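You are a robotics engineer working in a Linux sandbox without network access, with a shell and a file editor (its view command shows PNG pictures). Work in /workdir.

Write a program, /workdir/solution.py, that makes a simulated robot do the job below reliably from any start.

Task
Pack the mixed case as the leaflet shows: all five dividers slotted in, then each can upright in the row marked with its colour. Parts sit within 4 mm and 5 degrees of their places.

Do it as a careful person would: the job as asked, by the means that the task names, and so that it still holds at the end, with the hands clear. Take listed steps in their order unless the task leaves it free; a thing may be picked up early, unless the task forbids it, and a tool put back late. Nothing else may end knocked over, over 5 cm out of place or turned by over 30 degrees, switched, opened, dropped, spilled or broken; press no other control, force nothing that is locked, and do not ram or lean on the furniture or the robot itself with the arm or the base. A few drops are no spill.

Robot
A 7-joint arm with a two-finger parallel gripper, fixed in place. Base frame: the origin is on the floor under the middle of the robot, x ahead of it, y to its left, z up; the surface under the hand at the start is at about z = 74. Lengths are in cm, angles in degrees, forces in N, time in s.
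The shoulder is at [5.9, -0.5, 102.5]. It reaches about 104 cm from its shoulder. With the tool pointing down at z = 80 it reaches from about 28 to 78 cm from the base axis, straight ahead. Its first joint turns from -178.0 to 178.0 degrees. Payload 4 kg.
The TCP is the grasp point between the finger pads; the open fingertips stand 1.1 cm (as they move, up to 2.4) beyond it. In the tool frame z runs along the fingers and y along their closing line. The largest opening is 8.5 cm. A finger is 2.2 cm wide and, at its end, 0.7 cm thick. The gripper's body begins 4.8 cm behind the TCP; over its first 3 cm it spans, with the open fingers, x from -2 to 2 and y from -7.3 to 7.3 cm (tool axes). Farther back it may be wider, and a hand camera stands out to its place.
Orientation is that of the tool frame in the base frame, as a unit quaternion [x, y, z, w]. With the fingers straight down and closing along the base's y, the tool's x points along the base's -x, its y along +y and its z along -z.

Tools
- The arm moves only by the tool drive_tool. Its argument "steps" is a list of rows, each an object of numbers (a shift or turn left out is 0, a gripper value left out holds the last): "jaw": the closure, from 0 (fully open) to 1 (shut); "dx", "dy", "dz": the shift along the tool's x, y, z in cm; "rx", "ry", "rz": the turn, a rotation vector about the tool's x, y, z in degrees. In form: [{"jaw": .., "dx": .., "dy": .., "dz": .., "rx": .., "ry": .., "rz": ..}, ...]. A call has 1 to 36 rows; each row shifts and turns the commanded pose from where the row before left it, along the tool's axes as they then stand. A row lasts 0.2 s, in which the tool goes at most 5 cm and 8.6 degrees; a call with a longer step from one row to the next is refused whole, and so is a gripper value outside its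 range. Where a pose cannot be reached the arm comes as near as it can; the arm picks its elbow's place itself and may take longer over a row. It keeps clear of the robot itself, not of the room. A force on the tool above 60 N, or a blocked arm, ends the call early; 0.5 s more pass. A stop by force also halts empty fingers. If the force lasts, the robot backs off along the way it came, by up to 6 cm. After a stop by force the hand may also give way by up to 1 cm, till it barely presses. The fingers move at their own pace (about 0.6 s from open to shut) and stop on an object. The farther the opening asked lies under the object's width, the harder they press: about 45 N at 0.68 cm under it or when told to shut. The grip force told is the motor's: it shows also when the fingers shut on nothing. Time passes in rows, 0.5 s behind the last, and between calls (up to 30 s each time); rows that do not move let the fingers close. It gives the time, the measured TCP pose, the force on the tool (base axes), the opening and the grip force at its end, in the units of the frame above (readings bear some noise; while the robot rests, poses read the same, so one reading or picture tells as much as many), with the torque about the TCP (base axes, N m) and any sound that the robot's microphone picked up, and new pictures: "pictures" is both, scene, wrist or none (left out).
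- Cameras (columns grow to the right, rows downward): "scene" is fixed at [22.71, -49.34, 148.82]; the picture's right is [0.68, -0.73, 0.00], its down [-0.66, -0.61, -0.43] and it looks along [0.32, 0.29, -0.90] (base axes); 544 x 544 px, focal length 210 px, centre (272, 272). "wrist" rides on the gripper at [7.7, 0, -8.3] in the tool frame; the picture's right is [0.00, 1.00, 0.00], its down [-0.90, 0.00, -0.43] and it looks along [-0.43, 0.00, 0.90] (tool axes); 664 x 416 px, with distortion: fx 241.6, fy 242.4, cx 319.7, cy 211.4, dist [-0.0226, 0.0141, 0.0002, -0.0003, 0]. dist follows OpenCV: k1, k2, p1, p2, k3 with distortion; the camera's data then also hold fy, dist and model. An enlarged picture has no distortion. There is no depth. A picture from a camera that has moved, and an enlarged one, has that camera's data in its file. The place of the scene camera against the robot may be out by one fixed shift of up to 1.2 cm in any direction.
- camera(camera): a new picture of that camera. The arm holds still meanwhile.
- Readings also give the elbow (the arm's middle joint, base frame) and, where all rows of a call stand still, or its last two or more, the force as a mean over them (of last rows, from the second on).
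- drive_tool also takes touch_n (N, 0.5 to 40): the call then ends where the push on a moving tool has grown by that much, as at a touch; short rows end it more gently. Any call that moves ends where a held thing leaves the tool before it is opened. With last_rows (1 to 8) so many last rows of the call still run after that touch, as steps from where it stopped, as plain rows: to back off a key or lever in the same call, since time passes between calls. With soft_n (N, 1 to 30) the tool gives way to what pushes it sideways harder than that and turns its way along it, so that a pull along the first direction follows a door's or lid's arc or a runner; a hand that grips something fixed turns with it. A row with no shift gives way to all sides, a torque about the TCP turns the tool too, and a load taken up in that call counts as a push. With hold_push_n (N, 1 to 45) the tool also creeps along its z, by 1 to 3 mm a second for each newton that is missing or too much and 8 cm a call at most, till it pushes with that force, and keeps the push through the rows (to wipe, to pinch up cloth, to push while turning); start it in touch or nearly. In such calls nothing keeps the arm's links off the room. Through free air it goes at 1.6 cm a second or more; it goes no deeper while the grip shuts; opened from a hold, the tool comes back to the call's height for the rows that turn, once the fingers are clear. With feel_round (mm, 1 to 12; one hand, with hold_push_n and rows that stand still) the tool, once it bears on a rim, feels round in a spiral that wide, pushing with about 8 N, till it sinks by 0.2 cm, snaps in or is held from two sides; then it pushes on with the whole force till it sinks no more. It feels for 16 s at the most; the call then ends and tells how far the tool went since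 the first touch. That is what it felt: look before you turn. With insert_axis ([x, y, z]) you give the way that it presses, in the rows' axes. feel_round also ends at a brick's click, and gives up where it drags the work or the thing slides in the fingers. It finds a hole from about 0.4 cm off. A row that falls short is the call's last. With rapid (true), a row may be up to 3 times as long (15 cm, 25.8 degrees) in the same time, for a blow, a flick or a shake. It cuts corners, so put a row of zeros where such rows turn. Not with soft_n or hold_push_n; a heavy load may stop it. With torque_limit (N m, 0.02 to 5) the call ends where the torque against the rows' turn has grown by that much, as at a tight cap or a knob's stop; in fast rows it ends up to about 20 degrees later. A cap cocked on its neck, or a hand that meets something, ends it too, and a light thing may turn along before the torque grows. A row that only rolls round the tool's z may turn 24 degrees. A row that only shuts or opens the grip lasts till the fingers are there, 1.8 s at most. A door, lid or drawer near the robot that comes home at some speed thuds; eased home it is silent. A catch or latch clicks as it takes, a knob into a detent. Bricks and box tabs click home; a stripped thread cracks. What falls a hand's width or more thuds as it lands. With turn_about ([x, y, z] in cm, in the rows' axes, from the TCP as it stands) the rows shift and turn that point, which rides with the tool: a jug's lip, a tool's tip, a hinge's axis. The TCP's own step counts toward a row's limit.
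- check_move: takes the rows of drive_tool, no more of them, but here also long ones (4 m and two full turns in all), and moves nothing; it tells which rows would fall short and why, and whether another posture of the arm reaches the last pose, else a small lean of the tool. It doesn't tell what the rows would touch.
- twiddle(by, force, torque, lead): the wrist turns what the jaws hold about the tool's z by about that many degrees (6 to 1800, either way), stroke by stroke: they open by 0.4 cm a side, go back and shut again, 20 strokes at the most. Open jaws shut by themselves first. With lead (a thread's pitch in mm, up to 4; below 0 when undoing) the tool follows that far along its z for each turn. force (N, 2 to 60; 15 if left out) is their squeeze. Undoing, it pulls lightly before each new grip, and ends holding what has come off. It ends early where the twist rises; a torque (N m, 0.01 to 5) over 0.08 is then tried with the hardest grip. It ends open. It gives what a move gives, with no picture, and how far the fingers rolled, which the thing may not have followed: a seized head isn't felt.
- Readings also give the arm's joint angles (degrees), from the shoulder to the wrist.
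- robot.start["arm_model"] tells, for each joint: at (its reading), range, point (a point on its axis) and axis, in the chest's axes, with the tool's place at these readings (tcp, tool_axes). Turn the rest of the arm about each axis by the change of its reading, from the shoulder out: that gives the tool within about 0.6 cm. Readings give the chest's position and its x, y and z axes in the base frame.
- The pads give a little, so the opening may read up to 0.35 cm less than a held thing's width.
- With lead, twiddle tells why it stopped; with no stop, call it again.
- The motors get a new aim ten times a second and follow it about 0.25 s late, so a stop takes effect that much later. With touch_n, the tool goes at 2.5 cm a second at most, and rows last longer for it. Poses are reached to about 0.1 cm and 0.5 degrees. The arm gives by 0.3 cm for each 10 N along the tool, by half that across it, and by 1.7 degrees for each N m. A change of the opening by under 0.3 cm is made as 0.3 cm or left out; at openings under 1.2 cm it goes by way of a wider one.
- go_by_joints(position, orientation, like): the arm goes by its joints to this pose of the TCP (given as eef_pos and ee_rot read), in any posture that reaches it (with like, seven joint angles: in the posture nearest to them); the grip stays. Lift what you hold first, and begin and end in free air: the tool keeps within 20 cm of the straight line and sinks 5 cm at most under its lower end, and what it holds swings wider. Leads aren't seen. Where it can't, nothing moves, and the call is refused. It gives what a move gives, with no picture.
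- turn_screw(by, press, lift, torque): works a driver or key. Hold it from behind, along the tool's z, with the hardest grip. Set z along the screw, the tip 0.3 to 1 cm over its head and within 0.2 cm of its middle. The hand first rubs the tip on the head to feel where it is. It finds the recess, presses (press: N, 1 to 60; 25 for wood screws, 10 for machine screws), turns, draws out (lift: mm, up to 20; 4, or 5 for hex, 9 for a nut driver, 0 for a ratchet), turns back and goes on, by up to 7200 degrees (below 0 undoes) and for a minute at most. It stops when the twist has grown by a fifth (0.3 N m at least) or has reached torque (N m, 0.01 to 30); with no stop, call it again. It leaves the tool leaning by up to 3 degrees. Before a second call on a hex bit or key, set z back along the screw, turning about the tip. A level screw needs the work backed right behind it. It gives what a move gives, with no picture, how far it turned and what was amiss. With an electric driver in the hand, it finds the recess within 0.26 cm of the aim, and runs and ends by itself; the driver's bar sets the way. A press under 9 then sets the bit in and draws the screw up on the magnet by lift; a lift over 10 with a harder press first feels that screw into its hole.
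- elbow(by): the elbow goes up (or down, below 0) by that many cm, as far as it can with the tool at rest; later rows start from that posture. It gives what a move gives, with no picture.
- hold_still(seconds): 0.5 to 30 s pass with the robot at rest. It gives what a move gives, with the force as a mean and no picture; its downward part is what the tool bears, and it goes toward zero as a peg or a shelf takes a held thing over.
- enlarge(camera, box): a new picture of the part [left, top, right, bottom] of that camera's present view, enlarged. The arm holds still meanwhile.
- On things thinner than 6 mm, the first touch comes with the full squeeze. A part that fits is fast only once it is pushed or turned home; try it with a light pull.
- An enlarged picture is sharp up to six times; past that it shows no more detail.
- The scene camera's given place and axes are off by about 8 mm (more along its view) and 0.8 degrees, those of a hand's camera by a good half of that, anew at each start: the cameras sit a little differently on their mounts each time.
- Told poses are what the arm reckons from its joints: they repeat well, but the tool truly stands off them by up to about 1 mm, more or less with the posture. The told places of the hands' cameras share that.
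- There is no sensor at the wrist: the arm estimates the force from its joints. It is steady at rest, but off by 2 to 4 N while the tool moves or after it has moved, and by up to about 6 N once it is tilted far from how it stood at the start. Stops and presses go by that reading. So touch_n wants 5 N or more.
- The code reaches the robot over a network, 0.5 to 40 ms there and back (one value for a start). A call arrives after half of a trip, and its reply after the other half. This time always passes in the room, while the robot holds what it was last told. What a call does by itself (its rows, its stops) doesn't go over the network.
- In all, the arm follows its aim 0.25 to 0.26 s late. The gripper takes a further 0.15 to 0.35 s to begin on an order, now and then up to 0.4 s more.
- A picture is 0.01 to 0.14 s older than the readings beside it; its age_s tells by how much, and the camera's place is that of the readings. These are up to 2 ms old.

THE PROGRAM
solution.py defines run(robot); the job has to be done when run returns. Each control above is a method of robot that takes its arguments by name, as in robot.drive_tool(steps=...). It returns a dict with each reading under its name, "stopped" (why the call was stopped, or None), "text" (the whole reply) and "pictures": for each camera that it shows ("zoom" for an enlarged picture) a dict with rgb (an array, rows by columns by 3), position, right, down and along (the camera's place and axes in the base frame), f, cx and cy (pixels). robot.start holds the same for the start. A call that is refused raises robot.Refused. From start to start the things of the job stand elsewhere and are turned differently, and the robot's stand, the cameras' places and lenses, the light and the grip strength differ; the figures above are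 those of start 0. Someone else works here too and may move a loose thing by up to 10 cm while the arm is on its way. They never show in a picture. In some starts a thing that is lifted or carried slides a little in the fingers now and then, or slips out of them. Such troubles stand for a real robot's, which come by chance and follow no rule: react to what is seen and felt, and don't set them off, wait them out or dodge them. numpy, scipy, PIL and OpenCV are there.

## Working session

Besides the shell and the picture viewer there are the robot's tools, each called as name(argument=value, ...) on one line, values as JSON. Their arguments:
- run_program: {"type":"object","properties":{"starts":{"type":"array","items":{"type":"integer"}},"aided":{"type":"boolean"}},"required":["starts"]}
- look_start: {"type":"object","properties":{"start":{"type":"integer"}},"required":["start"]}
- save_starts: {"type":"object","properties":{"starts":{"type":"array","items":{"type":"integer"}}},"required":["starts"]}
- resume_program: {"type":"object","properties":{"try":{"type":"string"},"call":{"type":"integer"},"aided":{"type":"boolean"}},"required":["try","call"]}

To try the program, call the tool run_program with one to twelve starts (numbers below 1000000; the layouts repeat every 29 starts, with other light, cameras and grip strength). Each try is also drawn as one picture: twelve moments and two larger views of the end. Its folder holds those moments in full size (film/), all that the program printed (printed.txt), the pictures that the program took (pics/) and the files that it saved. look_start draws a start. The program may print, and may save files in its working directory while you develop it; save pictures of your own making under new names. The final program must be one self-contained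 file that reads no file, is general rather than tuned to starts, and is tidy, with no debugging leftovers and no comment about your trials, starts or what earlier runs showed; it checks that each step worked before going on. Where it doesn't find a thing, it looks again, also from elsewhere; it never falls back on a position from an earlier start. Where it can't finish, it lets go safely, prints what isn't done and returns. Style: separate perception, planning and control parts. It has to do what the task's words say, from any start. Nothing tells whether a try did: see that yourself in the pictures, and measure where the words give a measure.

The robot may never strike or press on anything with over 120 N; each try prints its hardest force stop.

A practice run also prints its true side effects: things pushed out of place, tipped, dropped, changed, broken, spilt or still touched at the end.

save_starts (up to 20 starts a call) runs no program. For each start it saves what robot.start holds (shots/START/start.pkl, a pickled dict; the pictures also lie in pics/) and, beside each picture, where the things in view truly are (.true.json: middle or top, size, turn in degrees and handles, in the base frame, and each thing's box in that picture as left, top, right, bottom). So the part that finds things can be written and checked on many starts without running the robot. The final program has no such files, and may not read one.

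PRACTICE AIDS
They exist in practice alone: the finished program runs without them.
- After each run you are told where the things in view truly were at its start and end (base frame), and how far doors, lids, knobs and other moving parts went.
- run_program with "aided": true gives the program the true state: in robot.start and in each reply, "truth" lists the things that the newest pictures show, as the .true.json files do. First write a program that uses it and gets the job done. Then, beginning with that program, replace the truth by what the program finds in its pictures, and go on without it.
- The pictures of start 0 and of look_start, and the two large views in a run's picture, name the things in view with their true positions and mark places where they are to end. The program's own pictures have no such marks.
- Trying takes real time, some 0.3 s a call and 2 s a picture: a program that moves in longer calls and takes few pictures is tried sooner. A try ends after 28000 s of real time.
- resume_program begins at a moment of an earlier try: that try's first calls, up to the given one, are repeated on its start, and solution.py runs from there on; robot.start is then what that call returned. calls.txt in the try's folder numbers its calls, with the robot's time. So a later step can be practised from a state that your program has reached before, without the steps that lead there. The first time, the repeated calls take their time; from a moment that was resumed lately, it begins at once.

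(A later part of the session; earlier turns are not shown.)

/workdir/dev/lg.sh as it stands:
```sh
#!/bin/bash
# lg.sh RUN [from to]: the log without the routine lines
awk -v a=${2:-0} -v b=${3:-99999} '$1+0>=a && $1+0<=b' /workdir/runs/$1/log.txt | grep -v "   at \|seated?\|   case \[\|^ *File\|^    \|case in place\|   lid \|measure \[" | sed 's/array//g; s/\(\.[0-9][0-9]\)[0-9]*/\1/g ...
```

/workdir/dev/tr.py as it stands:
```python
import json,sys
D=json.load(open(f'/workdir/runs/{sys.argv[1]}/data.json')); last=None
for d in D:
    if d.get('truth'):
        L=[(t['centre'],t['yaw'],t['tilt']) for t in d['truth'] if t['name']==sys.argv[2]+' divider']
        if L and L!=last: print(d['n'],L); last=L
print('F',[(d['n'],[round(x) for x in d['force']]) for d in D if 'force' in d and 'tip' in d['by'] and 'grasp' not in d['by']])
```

run_program(starts=[145,146,147,148,149,150,151,152,153,154,155,156], aided=true)

```text
start 145: the program ran to its end; ended at 1255 s after 703 calls; force stops 0; side effects: none; picture: runs/032_start145/film.png
truly, at the start (base frame, cm): can case middle [45.8, -11.0, 77.9], turned -88.0 degrees; long divider middle [42.7, 12.1, 78.3], turned -2.0 degrees; long divider middle [42.6, 8.7, 78.3], turned -2.0 degrees; short divider middle [46.0, -31.6, 78.3], turned 4.0 degrees; short divider middle [46.3, -35.0, 78.3], turned 4.0 degrees; short divider middle [46.5, -38.4, 78.3], turned 4.0 degrees; pale ale can middle [42.1, 32.5, 81.8], turned -33.0 degrees; pale ale can middle [66.2, 19.3, 81.8], turned 133.0 degrees; pale ale can middle [55.0, 44.0, 81.8], turned 104.0 degrees; lager can middle [32.7, 20.7, 81.8], turned -129.0 degrees; lager can middle [53.8, 23.2, 81.8], turned -99.0 degrees; lager can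 middle [64.1, 1.2, 81.8], turned -39.0 degrees; red ale can middle [38.7, -49.2, 81.8], turned -92.0 degrees; red ale can middle [51.4, -47.4, 81.8], turned 177.0 degrees; red ale can middle [72.2, -50.4, 81.8], turned -111.0 degrees; stout can middle [36.1, -63.7, 81.8], turned -2.0 degrees
truly, at the end (base frame, cm): can case middle [45.7, -10.8, 77.9], turned -88.0 degrees; long divider middle [42.0, -11.0, 77.9], turned -88.0 degrees; long divider middle [49.2, -10.7, 77.9], turned -88.0 degrees; short divider middle [45.6, -10.8, 77.9], turned 2.0 degrees; short divider middle [45.9, -18.0, 77.9], turned 2.0 degrees; short divider middle [45.3, -3.7, 77.9], turned 2.0 degrees; pale ale can middle [66.2, 19.3, 81.8], turned 133.0 degrees; lager can middle [32.7, 20.7, 81.8], turned -129.0 degrees; lager can middle [53.8, 23.2, 81.8], turned -99.0 degrees; lager can middle [64.1, 1.2, 81.8], turned -39.0 degrees; red ale can middle [38.7, -49.2, 81.8], turned -92.0 degrees; red ale can middle [51.4, -47.4, 81.8], turned 177.0 degrees; red ale can middle [72.2, -50.4, 81.8], turned -111.0 degrees; stout can middle [36.1, -63.7, 81.8], turned -2.0 degrees; stout can middle [46.1, -58.7, 81.8], turned -150.0 degrees; stout can middle [60.3, -56.8, 81.8], turned 0.0 degrees

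start 146: the program ran to its end; ended at 1227 s after 703 calls; force stops 0; side effects: none; picture: runs/032_start146/film.png
truly, at the start (base frame, cm): can case middle [50.1, -6.1, 77.9], turned -172.0 degrees; long divider middle [49.7, 16.2, 78.3], turned -14.0 degrees; long divider middle [48.9, 12.9, 78.3], turned -14.0 degrees; short divider middle [45.5, -22.5, 78.3], turned -1.0 degrees; short divider middle [45.4, -25.9, 78.3], turned -1.0 degrees; short divider middle [45.4, -29.3, 78.3], turned -1.0 degrees; pale ale can middle [34.2, 40.8, 81.8], turned -102.0 degrees; pale ale can middle [44.2, 42.7, 81.8], turned 125.0 degrees; pale ale can middle [58.4, 43.7, 81.8], turned 39.0 degrees; lager can middle [34.9, 30.3, 81.8], turned -117.0 degrees; lager can middle [50.3, 31.5, 81.8], turned -84.0 degrees; lager can middle [71.6, 25.6, 81.8], turned 155.0 degrees; red ale can middle [32.5, -45.0, 81.8], turned 21.0 degrees; red ale can middle [45.8, -37.0, 81.8], turned -112.0 degrees; red ale can middle [67.4, -35.8, 81.8], turned 4.0 degrees; stout can middle [34.7, -56.2, 81.8], turned 164.0 degrees
truly, at the end (base frame, cm): can case middle [49.9, -6.8, 77.9], turned -172.0 degrees; long divider middle [49.4, -3.2, 77.9], turned 8.0 degrees; long divider middle [50.3, -10.4, 77.9], turned 8.0 degrees; short divider middle [49.8, -6.7, 77.9], turned -82.0 degrees; short divider middle [42.7, -7.8, 77.9], turned -82.0 degrees; short divider middle [56.9, -5.8, 77.9], turned -82.0 degrees; pale ale can middle [34.2, 40.8, 81.8], turned -102.0 degrees; pale ale can middle [44.2, 42.7, 81.8], turned 125.0 degrees; lager can middle [34.9, 30.3, 81.8], turned -117.0 degrees; lager can middle [50.3, 31.5, 81.8], turned -84.0 degrees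; red ale can middle [32.5, -45.0, 81.8], turned 21.0 degrees; red ale can middle [45.8, -37.0, 81.8], turned -112.0 degrees; red ale can middle [67.4, -35.8, 81.8], turned 4.0 degrees; stout can middle [34.7, -56.2, 81.8], turned 164.0 degrees; stout can middle [45.0, -47.2, 81.8], turned -140.0 degrees; stout can middle [61.4, -52.8, 81.8], turned -161.0 degrees

start 147: the program ran to its end; ended at 1254 s after 703 calls; force stops 0; side effects: none; picture: runs/032_start147/film.png
truly, at the start (base frame, cm): can case middle [47.4, -12.0, 77.9], turned -91.0 degrees; long divider middle [57.0, 13.1, 78.3], turned 5.0 degrees; long divider middle [57.3, 9.7, 78.3], turned 5.0 degrees; short divider middle [45.2, -33.1, 78.3], turned -1.0 degrees; short divider middle [45.1, -36.5, 78.3], turned -1.0 degrees; short divider middle [45.1, -39.9, 78.3], turned -1.0 degrees; pale ale can middle [50.9, 35.6, 81.8], turned -105.0 degrees; pale ale can middle [38.0, 35.6, 81.8], turned 60.0 degrees; pale ale can middle [69.8, 24.2, 81.8], turned -95.0 degrees; lager can middle [38.8, 23.6, 81.8], turned -39.0 degrees; lager can middle [58.8, 21.3, 81.8], turned -113.0 degrees; lager can middle [65.5, -12.3, 81.8], turned 155.0 degrees; red ale can middle [39.0, -49.0, 81.8], turned -70.0 degrees; red ale can middle [49.1, -47.4, 81.8], turned -108.0 degrees; red ale can middle [70.0, -24.2, 81.8], turned 151.0 degrees; stout can middle [38.6, -62.8, 81.8], turned 161.0 degrees
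truly, at the end (base frame, cm): can case middle [47.2, -11.8, 77.9], turned -90.0 degrees; long divider middle [43.6, -11.8, 77.9], turned 90.0 degrees; long divider middle [50.8, -11.8, 77.9], turned 90.0 degrees; short divider middle [47.2, -11.8, 77.9], turned 0.0 degrees; short divider middle [47.2, -19.1, 77.9], turned 0.0 degrees; short divider middle [47.2, -4.7, 77.9], turned 0.0 degrees; pale ale can middle [50.9, 35.6, 81.8], turned -105.0 degrees; pale ale can middle [38.0, 35.6, 81.8], turned 60.0 degrees; pale ale can middle [69.8, 24.2, 81.8], turned -95.0 degrees; lager can middle [38.8, 23.6, 81.8], turned -39.0 degrees; lager can middle [58.8, 21.3, 81.8], turned -113.0 degrees; lager can middle [65.5, -12.3, 81.8], turned 155.0 degrees; red ale can middle [39.0, -49.0, 81.8], turned -70.0 degrees; red ale can middle [49.1, -47.4, 81.8], turned -108.0 degrees; red ale can middle [70.0, -24.2, 81.8], turned 151.0 degrees; stout can middle [38.6, -62.8, 81.8], turned 161.0 degrees

start 148: the program ran to its end; ended at 1330 s after 667 calls; force stops 0; side effects: none; picture: runs/032_start148/film.png
truly, at the start (base frame, cm): can case middle [42.2, -7.2, 77.9], turned 4.0 degrees; long divider middle [49.8, 14.6, 78.3], turned 0.0 degrees; long divider middle [49.8, 11.2, 78.3], turned 0.0 degrees; short divider middle [42.0, -27.6, 78.3], turned 1.0 degrees; short divider middle [42.0, -31.0, 78.3], turned 1.0 degrees; short divider middle [42.1, -34.4, 78.3], turned 1.0 degrees; pale ale can middle [26.9, 42.9, 81.8], turned 57.0 degrees; pale ale can middle [44.1, 42.9, 81.8], turned 2.0 degrees; pale ale can middle [57.7, 35.3, 81.8], turned -43.0 degrees; lager can middle [28.4, 33.0, 81.8], turned -85.0 degrees;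 lager can middle [45.8, 29.0, 81.8], turned -4.0 degrees; lager can middle [57.4, 24.0, 81.8], turned 32.0 degrees; red ale can middle [27.7, -43.8, 81.8], turned -68.0 degrees; red ale can middle [42.0, -44.3, 81.8], turned -133.0 degrees; red ale can middle [60.0, -32.2, 81.8], turned 43.0 degrees; stout can middle [32.9, -54.3, 81.8], turned 172.0 degrees
truly, at the end (base frame, cm): can case middle [41.5, -10.0, 77.9], turned 2.0 degrees; long divider middle [41.3, -6.5, 77.9], turned 2.0 degrees; long divider middle [41.6, -13.6, 77.9], turned 2.0 degrees; short divider middle [50.1, 13.1, 78.3], turned 179.0 degrees; short divider middle [41.5, -10.0, 77.9], turned -88.0 degrees; short divider middle [42.1, -34.6, 78.3], turned 1.0 degrees; pale ale can middle [26.9, 42.9, 81.8], turned 57.0 degrees; pale ale can middle [44.1, 42.9, 81.8], turned 2.0 degrees; pale ale can middle [57.7, 35.3, 81.8], turned -43.0 degrees; lager can middle [28.4, 33.0, 81.8], turned -85.0 degrees; lager can middle [45.8, 29.0, 81.8], turned -4.0 degrees; lager can middle [57.4, 24.0, 81.8], turned 32.0 degrees; red ale can middle [27.7, -43.8, 81.8], turned -68.0 degrees; red ale can middle [42.0, -44.3, 81.8], turned -133.0 degrees; red ale can middle [60.0, -32.2, 81.8], turned 43.0 degrees; stout can middle [32.9, -54.3, 81.8], turned 172.0 degrees

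start 149: the program ran to its end; ended at 224 s after 121 calls; force stops 0; side effects: none; picture: runs/032_start149/film.png
truly, at the start (base frame, cm): can case middle [44.0, 2.6, 77.9], turned -95.0 degrees; long divider middle [44.5, 29.8, 78.3], turned 5.0 degrees; long divider middle [44.8, 26.5, 78.3], turned 5.0 degrees; short divider middle [45.5, -17.4, 78.3], turned 0.0 degrees; short divider middle [45.5, -20.8, 78.3], turned 0.0 degrees; short divider middle [45.5, -24.2, 78.3], turned 0.0 degrees; pale ale can middle [34.1, 51.9, 81.8], turned -123.0 degrees; pale ale can middle [46.3, 49.5, 81.8], turned -19.0 degrees; pale ale can middle [76.2, 41.7, 81.8], turned 16.0 degrees; lager can middle [30.6, 37.2, 81.8], turned 149.0 degrees; lager can middle [44.8, 39.3, 81.8], turned 97.0 degrees; lager can middle [65.2, 29.9, 81.8], turned 75.0 degrees; red ale can middle [33.7, -31.9, 81.8], turned -159.0 degrees; red ale can middle [63.9, -10.3, 81.8], turned 109.0 degrees; red ale can middle [66.9, -26.0, 81.8], turned -28.0 degrees; stout can middle [34.2, -43.3, 81.8], turned -74.0 degrees
truly, at the end (base frame, cm): can case middle [44.0, 2.6, 77.9], turned -95.0 degrees; long divider middle [44.5, 29.6, 78.3], turned 4.0 degrees; long divider middle [49.4, 2.9, 78.9], turned 75.0 degrees; pale ale can middle [34.1, 51.9, 81.8], turned -123.0 degrees; pale ale can middle [46.3, 49.5, 81.8], turned -19.0 degrees; pale ale can middle [76.2, 41.7, 81.8], turned 16.0 degrees; lager can middle [30.6, 37.2, 81.8], turned 149.0 degrees; lager can middle [44.8, 39.3, 81.8], turned 97.0 degrees; lager can middle [65.2, 29.9, 81.8], turned 75.0 degrees; red ale can middle [63.9, -10.3, 81.8], turned 109.0 degrees; red ale can middle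 [66.9, -26.0, 81.8], turned -28.0 degrees; stout can middle [56.1, -35.3, 81.8], turned 0.0 degrees; divider holder middle [44.7, 27.9, 75.4], turned -85.0 degrees

start 150: the program ran to its end; ended at 1231 s after 703 calls; force stops 0; side effects: none; picture: runs/032_start150/film.png
truly, at the start (base frame, cm): can case middle [57.2, 2.7, 77.9], turned -176.0 degrees; long divider middle [54.7, 22.0, 78.3], turned -1.0 degrees; long divider middle [54.6, 18.6, 78.3], turned -1.0 degrees; short divider middle [53.2, -15.3, 78.3], turned 1.0 degrees; short divider middle [53.2, -18.7, 78.3], turned 1.0 degrees; short divider middle [53.3, -22.1, 78.3], turned 1.0 degrees; pale ale can middle [39.5, 46.1, 81.8], turned -112.0 degrees; pale ale can middle [51.5, 40.7, 81.8], turned 110.0 degrees; pale ale can middle [65.8, 42.2, 81.8], turned -164.0 degrees; lager can middle [39.5, 31.7, 81.8], turned 8.0 degrees; lager can middle [50.6, 30.4, 81.8], turned -120.0 degrees; lager can middle [64.9, 30.7, 81.8], turned 158.0 degrees; red ale can middle [35.5, -35.0, 81.8], turned 163.0 degrees; red ale can middle [45.1, -36.3, 81.8], turned -3.0 degrees; red ale can middle [70.0, -18.4, 81.8], turned 69.0 degrees; stout can middle [37.6, -45.3, 81.8], turned 77.0 degrees
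truly, at the end (base frame, cm): can case middle [57.0, 2.6, 77.9], turned -176.0 degrees; long divider middle [56.8, 6.2, 77.9], turned 5.0 degrees; long divider middle [57.4, -1.0, 77.9], turned 4.0 degrees; short divider middle [57.0, 2.5, 77.9], turned -86.0 degrees; short divider middle [49.9, 2.1, 77.9], turned -85.0 degrees; short divider middle [64.2, 3.2, 77.9], turned -86.0 degrees; pale ale can middle [39.5, 46.1, 81.8], turned -112.0 degrees; pale ale can middle [51.5, 40.7, 81.8], turned 110.0 degrees; pale ale can middle [65.8, 42.2, 81.8], turned -164.0 degrees; lager can middle [39.5, 31.7, 81.8], turned 8.0 degrees; lager can middle [50.6, 30.4, 81.8], turned -120.0 degrees; lager can middle [64.9, 30.7, 81.8], turned 158.0 degrees; red ale can middle [35.5, -35.0, 81.8], turned 163.0 degrees; red ale can middle [45.1, -36.3, 81.8], turned -3.0 degrees; red ale can middle [70.0, -18.4, 81.8], turned 69.0 degrees; stout can middle [37.6, -45.3, 81.8], turned 77.0 degrees

start 151: the program ran to its end; ended at 1219 s after 703 calls; force stops 0; side effects: none; picture: runs/032_start151/film.png
truly, at the start (base frame, cm): can case middle [41.8, -2.3, 77.9], turned -92.0 degrees; long divider middle [46.2, 20.9, 78.3], turned 1.0 degrees; long divider middle [46.3, 17.5, 78.3], turned 1.0 degrees; short divider middle [49.8, -25.0, 78.3], turned -2.0 degrees; short divider middle [49.7, -28.4, 78.3], turned -2.0 degrees; short divider middle [49.6, -31.8, 78.3], turned -2.0 degrees; pale ale can middle [35.2, 52.3, 81.8], turned 58.0 degrees; pale ale can middle [36.6, 40.5, 81.8], turned 89.0 degrees; pale ale can middle [58.9, 41.3, 81.8], turned 43.0 degrees; lager can middle [38.2, 29.5, 81.8], turned -107.0 degrees; lager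 can middle [54.1, 31.2, 81.8], turned -83.0 degrees; lager can middle [62.4, 4.3, 81.8], turned 94.0 degrees; red ale can middle [37.3, -43.1, 81.8], turned -80.0 degrees; red ale can middle [60.1, -47.4, 81.8], turned 70.0 degrees; red ale can middle [68.1, -29.9, 81.8], turned -151.0 degrees; stout can middle [37.4, -57.0, 81.8], turned 12.0 degrees
truly, at the end (base frame, cm): can case middle [41.8, -2.4, 77.9], turned -92.0 degrees; long divider middle [38.1, -2.3, 77.9], turned 88.0 degrees; long divider middle [45.3, -2.6, 77.9], turned 88.0 degrees; short divider middle [41.8, -2.4, 77.9], turned -2.0 degrees; short divider middle [41.5, -9.6, 77.9], turned -2.0 degrees; short divider middle [41.9, 4.7, 77.9], turned -2.0 degrees; pale ale can middle [35.2, 52.3, 81.8], turned 58.0 degrees; pale ale can middle [36.6, 40.5, 81.8], turned 89.0 degrees; pale ale can middle [58.9, 41.3, 81.8], turned 43.0 degrees; lager can middle [38.2, 29.5, 81.8], turned -107.0 degrees; lager can middle [54.1, 31.2, 81.8], turned -83.0 degrees; lager can middle [62.4, 4.3, 81.8], turned 94.0 degrees; red ale can middle [37.3, -43.1, 81.8], turned -80.0 degrees; red ale can middle [60.1, -47.4, 81.8], turned 70.0 degrees; red ale can middle [68.1, -29.9, 81.8], turned -151.0 degrees; stout can middle [37.4, -57.0, 81.8], turned 12.0 degrees

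start 152: the program ran to its end; ended at 1293 s after 703 calls; force stops 0; side effects: none; picture: runs/032_start152/film.png
truly, at the start (base frame, cm): can case middle [40.3, -3.1, 77.9], turned -88.0 degrees; long divider middle [44.7, 22.2, 78.3], turned -11.0 degrees; long divider middle [44.0, 18.9, 78.3], turned -11.0 degrees; short divider middle [45.5, -22.4, 78.3], turned 0.0 degrees; short divider middle [45.5, -25.8, 78.3], turned 0.0 degrees; short divider middle [45.5, -29.2, 78.3], turned 0.0 degrees; pale ale can middle [34.9, 46.2, 81.8], turned 67.0 degrees; pale ale can middle [45.7, 40.0, 81.8], turned 109.0 degrees; pale ale can middle [58.1, 46.4, 81.8], turned -148.0 degrees; lager can middle [33.4, 34.6, 81.8], turned -125.0 degrees; lager can middle [67.6, 28.8, 81.8], turned 116.0 degrees; lager can middle [60.2, 2.5, 81.8], turned -148.0 degrees; red ale can middle [31.3, -38.0, 81.8], turned 94.0 degrees; red ale can middle [48.5, -37.5, 81.8], turned -118.0 degrees; red ale can middle [75.8, -39.0, 81.8], turned -121.0 degrees; stout can middle [31.8, -56.6, 81.8], turned -137.0 degrees
truly, at the end (base frame, cm): can case middle [40.3, -3.1, 77.9], turned -88.0 degrees; long divider middle [36.7, -3.2, 77.9], turned -89.0 degrees; long divider middle [43.9, -3.0, 77.9], turned -89.0 degrees; short divider middle [40.3, -3.1, 77.9], turned 2.0 degrees; short divider middle [40.6, -10.3, 77.9], turned 2.0 degrees; short divider middle [40.2, 4.1, 77.9], turned 2.0 degrees; pale ale can middle [34.9, 46.2, 81.8], turned 67.0 degrees; pale ale can middle [45.7, 40.0, 81.8], turned 109.0 degrees; pale ale can middle [58.1, 46.4, 81.8], turned -148.0 degrees; lager can middle [33.4, 34.6, 81.8], turned -125.0 degrees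; red ale can middle [31.3, -38.0, 81.8], turned 94.0 degrees; red ale can middle [48.5, -37.5, 81.8], turned -118.0 degrees; red ale can middle [75.8, -39.0, 81.8], turned -121.0 degrees; stout can middle [31.8, -56.6, 81.8], turned -137.0 degrees; stout can middle [42.8, -50.8, 81.8], turned -158.0 degrees; stout can middle [50.7, -60.6, 81.8], turned -96.0 degrees

start 153: the program ran to its end; ended at 1224 s after 701 calls; force stops 0; side effects: none; picture: runs/032_start153/film.png
truly, at the start (base frame, cm): can case middle [48.4, -2.1, 77.9], turned -83.0 degrees; long divider middle [50.5, 21.9, 78.3], turned 0.0 degrees; long divider middle [50.5, 18.5, 78.3], turned 0.0 degrees; short divider middle [51.0, -23.8, 78.3], turned -11.0 degrees; short divider middle [50.4, -27.1, 78.3], turned -11.0 degrees; short divider middle [49.8, -30.4, 78.3], turned -11.0 degrees; pale ale can middle [39.7, 40.2, 81.8], turned 77.0 degrees; pale ale can middle [50.0, 40.5, 81.8], turned -45.0 degrees; pale ale can middle [62.0, 36.4, 81.8], turned -155.0 degrees; lager can middle [50.4, 53.5, 81.8], turned -120.0 degrees; lager can middle [41.3, 29.6, 81.8], turned -101.0 degrees; lager can middle [67.7, 5.0, 81.8], turned 4.0 degrees; red ale can middle [39.7, -39.7, 81.8], turned -74.0 degrees; red ale can middle [51.5, -42.1, 81.8], turned -120.0 degrees; red ale can middle [66.2, -35.4, 81.8], turned -174.0 degrees; stout can middle [38.6, -59.1, 81.8], turned -174.0 degrees
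truly, at the end (base frame, cm): can case middle [48.2, -2.3, 77.9], turned -82.0 degrees; long divider middle [44.6, -2.7, 77.9], turned -82.0 degrees; long divider middle [51.7, -1.8, 77.9], turned -82.0 degrees; short divider middle [48.2, -2.3, 77.9], turned 8.0 degrees; short divider middle [49.1, -9.3, 77.9], turned 8.0 degrees; short divider middle [47.2, 4.9, 77.9], turned 8.0 degrees; pale ale can middle [39.7, 40.2, 81.8], turned 77.0 degrees; pale ale can middle [50.0, 40.5, 81.8], turned -45.0 degrees; pale ale can middle [62.0, 36.4, 81.8], turned -155.0 degrees; lager can middle [50.4, 53.5, 81.8], turned -120.0 degrees; lager can middle [41.3, 29.6, 81.8], turned -101.0 degrees; lager can middle [67.7, 5.0, 81.8], turned 4.0 degrees; red ale can middle [39.7, -39.7, 81.8], turned -74.0 degrees; red ale can middle [51.5, -42.1, 81.8], turned -120.0 degrees; red ale can middle [66.2, -35.4, 81.8], turned -174.0 degrees; stout can middle [38.6, -59.1, 81.8], turned -174.0 degrees

start 154: the program ran to its end; ended at 1182 s after 703 calls; force stops 0; side effects: none; picture: runs/032_start154/film.png
truly, at the start (base frame, cm): can case middle [50.6, -7.0, 77.9], turned -94.0 degrees; long divider middle [46.8, 16.6, 78.3], turned 1.0 degrees; long divider middle [46.9, 13.2, 78.3], turned 1.0 degrees; short divider middle [49.7, -29.5, 78.3], turned -15.0 degrees; short divider middle [48.8, -32.8, 78.3], turned -15.0 degrees; short divider middle [47.9, -36.1, 78.3], turned -15.0 degrees; pale ale can middle [40.5, 47.1, 81.8], turned 109.0 degrees; pale ale can middle [61.7, 39.7, 81.8], turned -62.0 degrees; pale ale can middle [49.6, 36.5, 81.8], turned 103.0 degrees; lager can middle [40.1, 27.1, 81.8], turned 12.0 degrees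; lager can middle [52.7, 25.1, 81.8], turned -98.0 degrees; lager can middle [71.6, 19.4, 81.8], turned -169.0 degrees; red ale can middle [37.9, -47.1, 81.8], turned 162.0 degrees; red ale can middle [69.0, -27.5, 81.8], turned 58.0 degrees; red ale can middle [73.1, -44.7, 81.8], turned -57.0 degrees; stout can middle [34.7, -59.2, 81.8], turned -174.0 degrees
truly, at the end (base frame, cm): can case middle [50.4, -6.7, 77.9], turned -94.0 degrees; long divider middle [46.8, -6.4, 77.9], turned 86.0 degrees; long divider middle [53.9, -6.9, 77.9], turned 86.0 degrees; short divider middle [50.4, -6.6, 77.9], turned -4.0 degrees; short divider middle [49.9, -13.9, 77.9], turned -4.0 degrees; short divider middle [50.9, 0.5, 77.9], turned -4.0 degrees; pale ale can middle [40.5, 47.1, 81.8], turned 109.0 degrees; pale ale can middle [61.7, 39.7, 81.8], turned -62.0 degrees; pale ale can middle [49.6, 36.5, 81.8], turned 103.0 degrees; lager can middle [40.1, 27.1, 81.8], turned 12.0 degrees; lager can middle [52.7, 25.1, 81.8], turned -98.0 degrees; lager can middle [71.6, 19.4, 81.8], turned -169.0 degrees; red ale can middle [37.9, -47.1, 81.8], turned 162.0 degrees; red ale can middle [69.0, -27.5, 81.8], turned 58.0 degrees; red ale can middle [73.1, -44.7, 81.8], turned -57.0 degrees; stout can middle [34.7, -59.2, 81.8], turned -174.0 degrees

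start 155: the program ran to its end; ended at 1269 s after 703 calls; force stops 0; side effects: none; picture: runs/032_start155/film.png
truly, at the start (base frame, cm): can case middle [41.0, -2.3, 77.9], turned -89.0 degrees; long divider middle [48.5, 20.7, 78.3], turned -2.0 degrees; long divider middle [48.3, 17.3, 78.3], turned -2.0 degrees; short divider middle [42.1, -22.2, 78.3], turned -4.0 degrees; short divider middle [41.9, -25.6, 78.3], turned -4.0 degrees; short divider middle [41.6, -29.0, 78.3], turned -4.0 degrees; pale ale can middle [29.6, 46.9, 81.8], turned -10.0 degrees; pale ale can middle [47.0, 41.4, 81.8], turned -35.0 degrees; pale ale can middle [70.8, 38.7, 81.8], turned -92.0 degrees; lager can middle [28.6, 31.3, 81.8], turned -48.0 degrees; lager can middle [39.7, 29.3, 81.8], turned -107.0 degrees; lager can middle [60.7, 29.1, 81.8], turned -109.0 degrees; red ale can middle [29.5, -37.0, 81.8], turned 98.0 degrees; red ale can middle [41.1, -37.6, 81.8], turned -151.0 degrees; red ale can middle [58.9, -26.6, 81.8], turned 4.0 degrees; stout can middle [30.1, -52.4, 81.8], turned -79.0 degrees
truly, at the end (base frame, cm): can case middle [41.0, -2.0, 77.9], turned -89.0 degrees; long divider middle [37.4, -2.0, 77.9], turned -89.0 degrees; long divider middle [44.6, -1.9, 77.9], turned -89.0 degrees; short divider middle [40.9, -2.0, 77.9], turned 1.0 degrees; short divider middle [41.1, -9.1, 77.9], turned 1.0 degrees; short divider middle [40.8, 5.3, 77.9], turned 1.0 degrees; pale ale can middle [29.6, 46.9, 81.8], turned -10.0 degrees; pale ale can middle [47.0, 41.4, 81.8], turned -35.0 degrees; pale ale can middle [70.8, 38.7, 81.8], turned -92.0 degrees; lager can middle [28.6, 31.3, 81.8], turned -48.0 degrees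; lager can middle [39.7, 29.3, 81.8], turned -107.0 degrees; lager can middle [60.7, 29.1, 81.8], turned -109.0 degrees; red ale can middle [29.5, -37.0, 81.8], turned 98.0 degrees; red ale can middle [41.1, -37.6, 81.8], turned -151.0 degrees; red ale can middle [58.9, -26.6, 81.8], turned 4.0 degrees; stout can middle [30.1, -52.4, 81.8], turned -79.0 degrees

start 156: the program ran to its end; ended at 233 s after 134 calls; force stops 0; side effects: none; picture: runs/032_start156/film.png
truly, at the start (base frame, cm): can case middle [54.8, 0.0, 77.9], turned 0.0 degrees; long divider middle [57.4, 18.6, 78.3], turned -1.0 degrees; long divider middle [57.3, 15.2, 78.3], turned -1.0 degrees; short divider middle [51.6, -23.2, 78.3], turned -25.0 degrees; short divider middle [50.2, -26.3, 78.3], turned -25.0 degrees; short divider middle [48.8, -29.4, 78.3], turned -25.0 degrees; pale ale can middle [43.7, 44.7, 81.8], turned -87.0 degrees; pale ale can middle [54.9, 41.9, 81.8], turned -153.0 degrees; pale ale can middle [68.1, 44.0, 81.8], turned -80.0 degrees; lager can middle [39.7, 34.6, 81.8], turned -132.0 degrees; lager can middle [50.6, 30.6, 81.8], turned -110.0 degrees; lager can middle [68.7, 29.0, 81.8], turned 131.0 degrees; red ale can middle [41.2, -40.9, 81.8], turned -149.0 degrees; red ale can middle [59.0, -43.1, 81.8], turned 26.0 degrees; red ale can middle [68.4, -22.4, 81.8], turned -116.0 degrees; stout can middle [38.7, -52.1, 81.8], turned -103.0 degrees
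truly, at the end (base frame, cm): can case middle [54.8, 0.0, 77.9], turned 0.0 degrees; long divider middle [55.8, 5.8, 78.3], turned 4.0 degrees; long divider middle [54.7, -3.6, 77.9], turned 0.0 degrees; short divider middle [51.6, -23.2, 78.3], turned -25.0 degrees; short divider middle [50.2, -26.3, 78.3], turned -25.0 degrees; short divider middle [48.8, -29.4, 78.3], turned -25.0 degrees; pale ale can middle [43.7, 44.7, 81.8], turned -87.0 degrees; pale ale can middle [54.9, 41.9, 81.8], turned -153.0 degrees; pale ale can middle [68.1, 44.0, 81.8], turned -80.0 degrees; lager can middle [39.7, 34.6, 81.8], turned -132.0 degrees; lager can middle [50.6, 30.6, 81.8], turned -110.0 degrees; lager can middle [68.7, 29.0, 81.8], turned 131.0 degrees; red ale can middle [41.2, -40.9, 81.8], turned -149.0 degrees; red ale can middle [59.0, -43.1, 81.8], turned 26.0 degrees; red ale can middle [68.4, -22.4, 81.8], turned -116.0 degrees; stout can middle [38.7, -52.1, 81.8], turned -103.0 degrees
```

```bash
cd /workdir/dev; for r in ../runs/032_start*; do echo "== $(basename $r)"; grep "DROP\|PRINT\| pick tip\| pick push\|examine\|Traceback" $r/log.txt | awk '/dividers done/{exit} {print}' | sed 's/array//g; s/\(\.[0-9]\)[0-9]*/\1/g; s/  */ /g' | cut -c1-120 | head -14; done
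```

```text
== 032_start145
 37 DROP long divider row 0 of 17 [43.1, 6.9, 91.7]
 38 PRINT Looking again: the long divider slipped out of the fingers.
 73 examine long divider 0.5 [42.6 7.6 76.9] yaw -179 tilt 87 4
240 Traceback (most recent call last):
== 032_start146
 61 DROP long divider row 8 of 10 [49.6, -2.6, 91.9]
 62 PRINT Looking again: the long divider slipped out of the fingers.
 97 examine long divider 0.5 [49.2 -0.8 82.5] yaw 8 tilt 11 4
225 Traceback (most recent call last):
== 032_start147
 85 DROP short divider row 2 of 11 [45.9, -25.4, 91.7]
 86 PRINT Looking again: the short divider slipped out of the fingers.
121 examine short divider 0.4 [ 46.5 -30.0 76.0] yaw 179 tilt 56 4
121 pick push short divider [ 46.5 -30.0 76.0] grip [13.5 -1.1 0.8 ] 1.5 1.5 False 4.0 tool (([ 0., 0., -0.]), 88.7) -> 
139 examine short divider 0.4 [ 51.3 -30.1 75.9] yaw 180 tilt 59 4
175 PRINT Looking again: the short divider does not go in.
297 Traceback (most recent call last):
== 032_start148
 85 DROP short divider row 8 of 16 [41.9, -14.9, 91.7]
 86 PRINT Looking again: the short divider slipped out of the fingers.
121 examine short divider 0.5 [ 44.6 -14.5 81.8] yaw -47 tilt 92 4
149 examine short divider 0.2 [47.3 13.6 85.3] yaw -90 tilt 90 4
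153 pick tip short divider [47.3 13.6 85.3] grip [9.5 0. 1.9 ] 0.3 3.0 False 0.0 tool (([ 3.3, -14.9, 0. ]), -0.1) -> [4
158 PRINT Looking again: the short divider is not where it was seen.
193 examine short divider 0.2 [47.3 14.8 85.3] yaw 90 tilt 90 4
198 pick tip short divider [47.3 14.8 85.3] grip [9.5 0. 1.9 ] 0.3 3.0 False 0.0 tool (([ -3.4, -15.0, 0. ]), 0.4) -> [4
255 PRINT Looking again: the short divider does not go in.
308 PRINT Looking again: the short divider does not go in.
374 PRINT Looking again: the short divider does not go in.
427 PRINT Looking again: the short divider does not go in.
480 PRINT Looking again: the short divider does not go in.
534 PRINT Looking again: the short divider does not go in.
== 032_start149
 37 DROP long divider row 16 of 20 [47.5, 3.8, 91.9]
 38 PRINT Looking again: the long divider slipped out of the fingers.
 73 examine long divider 0.8 [49.5 2.8 78.9 ] yaw -105 tilt 81 4
 79 PRINT Looking again: no part that is left can be moved.
113 examine long divider 0.8 [49.5 2.8 78.9] yaw 75 tilt 81 4
119 PRINT Not packed: long divider, long divider, short divider, short divider, short divider, orange can, orange can, o
== 032_start150
 36 DROP long divider row 3 of 10 [57.2, 8.5, 91.8]
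 37 PRINT Looking again: the long divider slipped out of the fingers.
 68 PRINT Looking again: the long divider is not where it was seen.
102 examine long divider 0.4 [57.2 16.8 77. ] yaw 4 tilt 55 4
102 pick push long divider [57.2 16.8 77. ] grip [17.2 -1.0 0.7] 1.5 1.5 False 1.1 tool (([-0., 0., 0.]), -85.8) -> [53.
120 examine long divider 0.4 [52.6 15.8 76.8] yaw 5 tilt 41 4
259 Traceback (most recent call last):
== 032_start151
 62 DROP long divider row 3 of 22 [37.2, 15.1, 91.3]
 63 PRINT Looking again: the long divider slipped out of the fingers.
 98 examine long divider 0.4 [36.7 14.4 79.4] yaw 1 tilt 31 4
215 Traceback (most recent call last):
== 032_start152
 37 DROP long divider row 4 of 15 [43.9, 9.6, 91.9]
 38 PRINT Looking again: the long divider slipped out of the fingers.
 73 examine long divider 0.7 [43. 16.3 76.2] yaw -11 tilt 126 4
108 examine long divider 0.2 [43.5 19.1 88.9] yaw 80 tilt 90 4
112 pick tip long divider [43.5 19.1 88.9] grip [-13.2 0. 1.3 ] 0.3 3.0 False 0.0 tool (([ 0.4, -0.0, 0. ]), -10.4) -> [
253 Traceback (most recent call last):
== 032_start153
149 Traceback (most recent call last):
== 032_start154
 37 DROP long divider row 19 of 20 [54.0, -7.0, 91.7]
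 38 PRINT Looking again: the long divider slipped out of the fingers.
162 Traceback (most recent call last):
== 032_start155
 37 DROP long divider row 18 of 20 [44.6, -2.3, 92.0]
 38 PRINT Looking again: the long divider slipped out of the fingers.
 73 examine long divider 0.2 [42.7 -1.0 79.7] yaw 92 tilt 117 4
 98 examine long divider 0.5 [44.3 -1.4 81.6] yaw -89 tilt 16 4
240 Traceback (most recent call last):
== 032_start156
 61 DROP long divider row 4 of 8 [55.0, 5.9, 91.8]
 62 PRINT Looking again: the long divider slipped out of the fingers.
 97 examine long divider 0.7 [55.9 5.7 78.3] yaw 4 tilt 90 4
 97 PRINT Looking again: no part that is left can be moved.
131 examine long divider 0.7 [55.8 5.7 78.3] yaw -175 tilt 89 4
132 PRINT Not packed: short divider, short divider, short divider, orange can, orange can, orange can, blue can, blue ca
```

```bash
cd /workdir/dev && W=170 ./lg.sh 032_start148 120 310 | grep -v PROBE | head -40; python3 tr.py 032_start148 short | cut -c1-170 | head -20; python3 tr.py 032_start149 long | cut -c1-170 | tail -2;  python3 tr.py 032_start156 long | cut -c1-170 | tail -2; python3 - <<'EOF'
import cv2,glob,numpy as np,os
ims=[]
for r,ns in (('032_start149',(0,1)),('032_start156',(0,1))):
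    F=sorted(glob.glob(f'/workdir/runs/{r}/pics/*wrist.png'),key=lambda f:int(os.path.basename(f).split('_')[0]))
    ims.append(np.hstack([cv2.imread(f)[:330,80:600] for f in (F[-4 if '156' in r else -6],F[-1 if '156' in r else -3])]))
cv2.imwrite('/tmp/v.png',np.vstack(ims))
EOF
```

```text
121 ends [0.49, 0.03]
121 examine short divider 0.51 [ 44.67 -14.53 81.83] yaw -47 tilt 92 4
121 survey [42.02 -7.67] 3.96 [-0.21 0.31 1.05 0.22 0.03 0.05] [ 76.88 -12.28 86.86] [1, 1, 0, 0, 0] strays [('short divider', ([ 44.67, -14.53, 81.83]))] missing []
121 RIGHT short divider [ 44.67 -14.53 81.83]
125 rack 1.0 [ 0. -0.19 0. ] -0.01
125 pick carry short divider [ 44.67 -14.53 81.83] grip [ 5.32 -0.11 0. ] 7.0 8.5 False 1.81 tool (([-28.66, -24.75, 0. ]), -46.40) -> [47.15 14.25 85.35] [-1. 0. 0.] (([
129 grip 7.0
136 SEAT -0.12
139 RIGHT short divider [47.15 14.25 85.35]
149 ends [0.08, 0.09]
149 examine short divider 0.25 [47.3 13.63 85.33] yaw -90 tilt 90 4
153 rack 1.0 [ 0.01 -0.06 0. ] -0.36
153 pick tip short divider [47.3 13.63 85.33] grip [9.57 0. 1.9 ] 0.3 3.0 False 0.0 tool (([ 3.36, -14.99, 0. ]), -0.14) -> [49.67 14.2 78.3 ] [0. 0. 1.] (([ 0.08, 75. , 
158 PRINT Looking again: the short divider is not where it was seen.
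185 search short divider [(np.float64(0.14), ([47.36, 14.85, 88.8 ])), (np.float64(0.03), ([23.87, 43.59, 86.73])), (np.float64(0.03), ([41.68, 40.18, 85.57])), (np.float
193 ends [0.04, 0.05]
193 examine short divider 0.27 [47.32 14.85 85.33] yaw 90 tilt 90 4
193 survey [42.02 -8.93] 1.71 [-0.21 0.31 1.05 0.22 0.03 0.05] [ 76.88 -12.28 86.86] [1, 1, 0, 0, 0] strays [('short divider', ([47.32, 14.85, 85.33]))] missing []
193 RIGHT short divider [47.32 14.85 85.33]
198 rack 1.0 [-0. 0.02 0. ] 0.04
198 pick tip short divider [47.32 14.85 85.33] grip [9.57 0. 1.9 ] 0.3 3.0 False 0.0 tool (([ -3.46, -15.01, 0. ]), 0.40) -> [49.67 14.21 78.3 ] [0. 0. 1.] (([ 0.03, 75. 
203 grip 0.29
210 SEAT -1.03
213 FILL short divider [0. 0.]
218 pick carry short divider [ 42. -31.14 78.3 ] grip [0. 0. 2.94] 0.3 2.0 False 0.0 tool (([ 0., -0., 0.]), 0.98) -> [42.02 -8.93 77.9 ] [0. 0. 1.] (([ 0., -0., 0.]), -8
223 grip 0.29
230 SEAT -0.0
238 FILL short divider [-7.2 0. ]
242 pick carry short divider [49.77 14.05 78.3 ] grip [0. 0. 2.94] 0.3 2.0 False 0.0 tool (([ 0., -0., 0.]), 0.04) -> [34.7 -9.33 77.9 ] [0. 0. 1.] (([ 0., -0., 0.]), -88
247 grip 0.29
254 SEAT 3.45
255 PRINT Looking again: the short divider does not go in.
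260 SEAT -0.01
290 survey [41.82 -9.26] 1.59 [-0.21 0.31 1.05 0.22 0.03 0.05] [ 76.88 -12.28 86.86] [1, 1, 1, 0, 0] strays [] missing []
290 FILL short divider [-7.2 0. ]
294 pick carry short divider [49.8 14. 78.3] grip [-7.2 0. 2.94] 0.3 2.0 False 2.16 tool (([ 0., -0., 0.]), -0.42) -> [34.62 -9.46 77.9 ] [0. 0. 1.] (([ 0., -0., 0.]), 91
300 grip 0.29
307 SEAT 3.38
308 PRINT Looking again: the short divider does not go in.
0 [([42.0, -27.6, 78.3], 1.0, 0), ([42.0, -31.0, 78.3], 1.0, 0), ([42.1, -34.4, 78.3], 1.0, 0)]
91 [([44.8, -14.5, 81.8], -47.0, 92), ([42.0, -31.1, 78.3], 1.0, 0), ([42.1, -34.5, 78.3], 1.0, 0)]
143 [([47.3, 14.6, 85.3], -90.0, 90), ([42.0, -31.1, 78.3], 1.0, 0), ([42.1, -34.5, 78.3], 1.0, 0)]
163 [([47.4, 14.8, 85.3], -90.0, 90), ([42.0, -31.1, 78.3], 1.0, 0), ([42.1, -34.5, 78.3], 1.0, 0)]
216 [([49.9, 14.1, 78.3], 180.0, 180), ([42.0, -31.1, 78.3], 1.0, 0), ([42.1, -34.5, 78.3], 1.0, 0)]
226 [([49.9, 14.1, 78.3], 180.0, 180), ([42.1, -9.0, 88.9], -88.0, 0), ([42.1, -34.6, 78.3], 1.0, 0)]
236 [([49.9, 14.1, 78.3], 180.0, 180), ([42.0, -9.1, 77.9], -89.0, 0), ([42.1, -34.6, 78.3], 1.0, 0)]
250 [([34.8, -9.5, 88.8], 92.0, 180), ([42.0, -9.1, 77.9], -89.0, 0), ([42.1, -34.6, 78.3], 1.0, 0)]
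268 [([49.9, 14.1, 78.3], 180.0, 180), ([41.9, -9.2, 77.9], -89.0, 0), ([42.1, -34.6, 78.3], 1.0, 0)]
303 [([34.6, -9.6, 88.9], -89.0, 180), ([41.9, -9.2, 77.9], -89.0, 0), ([42.1, -34.6, 78.3], 1.0, 0)]
334 [([50.2, 14.1, 78.3], 180.0, 180), ([41.9, -9.3, 77.9], -89.0, 0), ([42.1, -34.6, 78.3], 1.0, 0)]
369 [([34.7, -9.8, 88.8], 92.0, 180), ([41.9, -9.3, 77.9], -89.0, 0), ([42.1, -34.6, 78.3], 1.0, 0)]
387 [([50.2, 14.0, 78.3], 180.0, 180), ([41.8, -9.4, 77.9], -88.0, 0), ([42.1, -34.6, 78.3], 1.0, 0)]
422 [([34.5, -9.6, 88.8], 92.0, 179), ([41.8, -9.4, 77.9], -88.0, 0), ([42.1, -34.6, 78.3], 1.0, 0)]
440 [([50.2, 13.8, 78.3], 180.0, 177), ([41.8, -9.5, 77.9], -88.0, 0), ([42.1, -34.6, 78.3], 1.0, 0)]
475 [([34.5, -9.8, 89.2], 91.0, 180), ([41.8, -9.5, 77.9], -88.0, 0), ([42.1, -34.6, 78.3], 1.0, 0)]
494 [([50.3, 13.7, 78.3], 180.0, 180), ([41.7, -9.7, 77.9], -88.0, 0), ([42.1, -34.6, 78.3], 1.0, 0)]
529 [([34.4, -10.2, 88.9], -88.0, 180), ([41.7, -9.7, 77.9], -88.0, 0), ([42.1, -34.6, 78.3], 1.0, 0)]
547 [([50.3, 13.6, 78.3], 180.0, 177), ([41.6, -9.8, 77.9], -88.0, 0), ([42.1, -34.6, 78.3], 1.0, 0)]
582 [([34.3, -10.3, 88.9], 92.0, 180), ([41.6, -9.8, 77.9], -88.0, 0), ([42.1, -34.6, 78.3], 1.0, 0)]
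43 [([44.5, 29.6, 78.3], 4.0, 0), ([49.4, 2.9, 78.9], 75.0, 80)]
F []
67 [([55.8, 5.8, 78.3], 4.0, 89), ([54.7, -3.6, 77.9], 0.0, 0)]
F []
```

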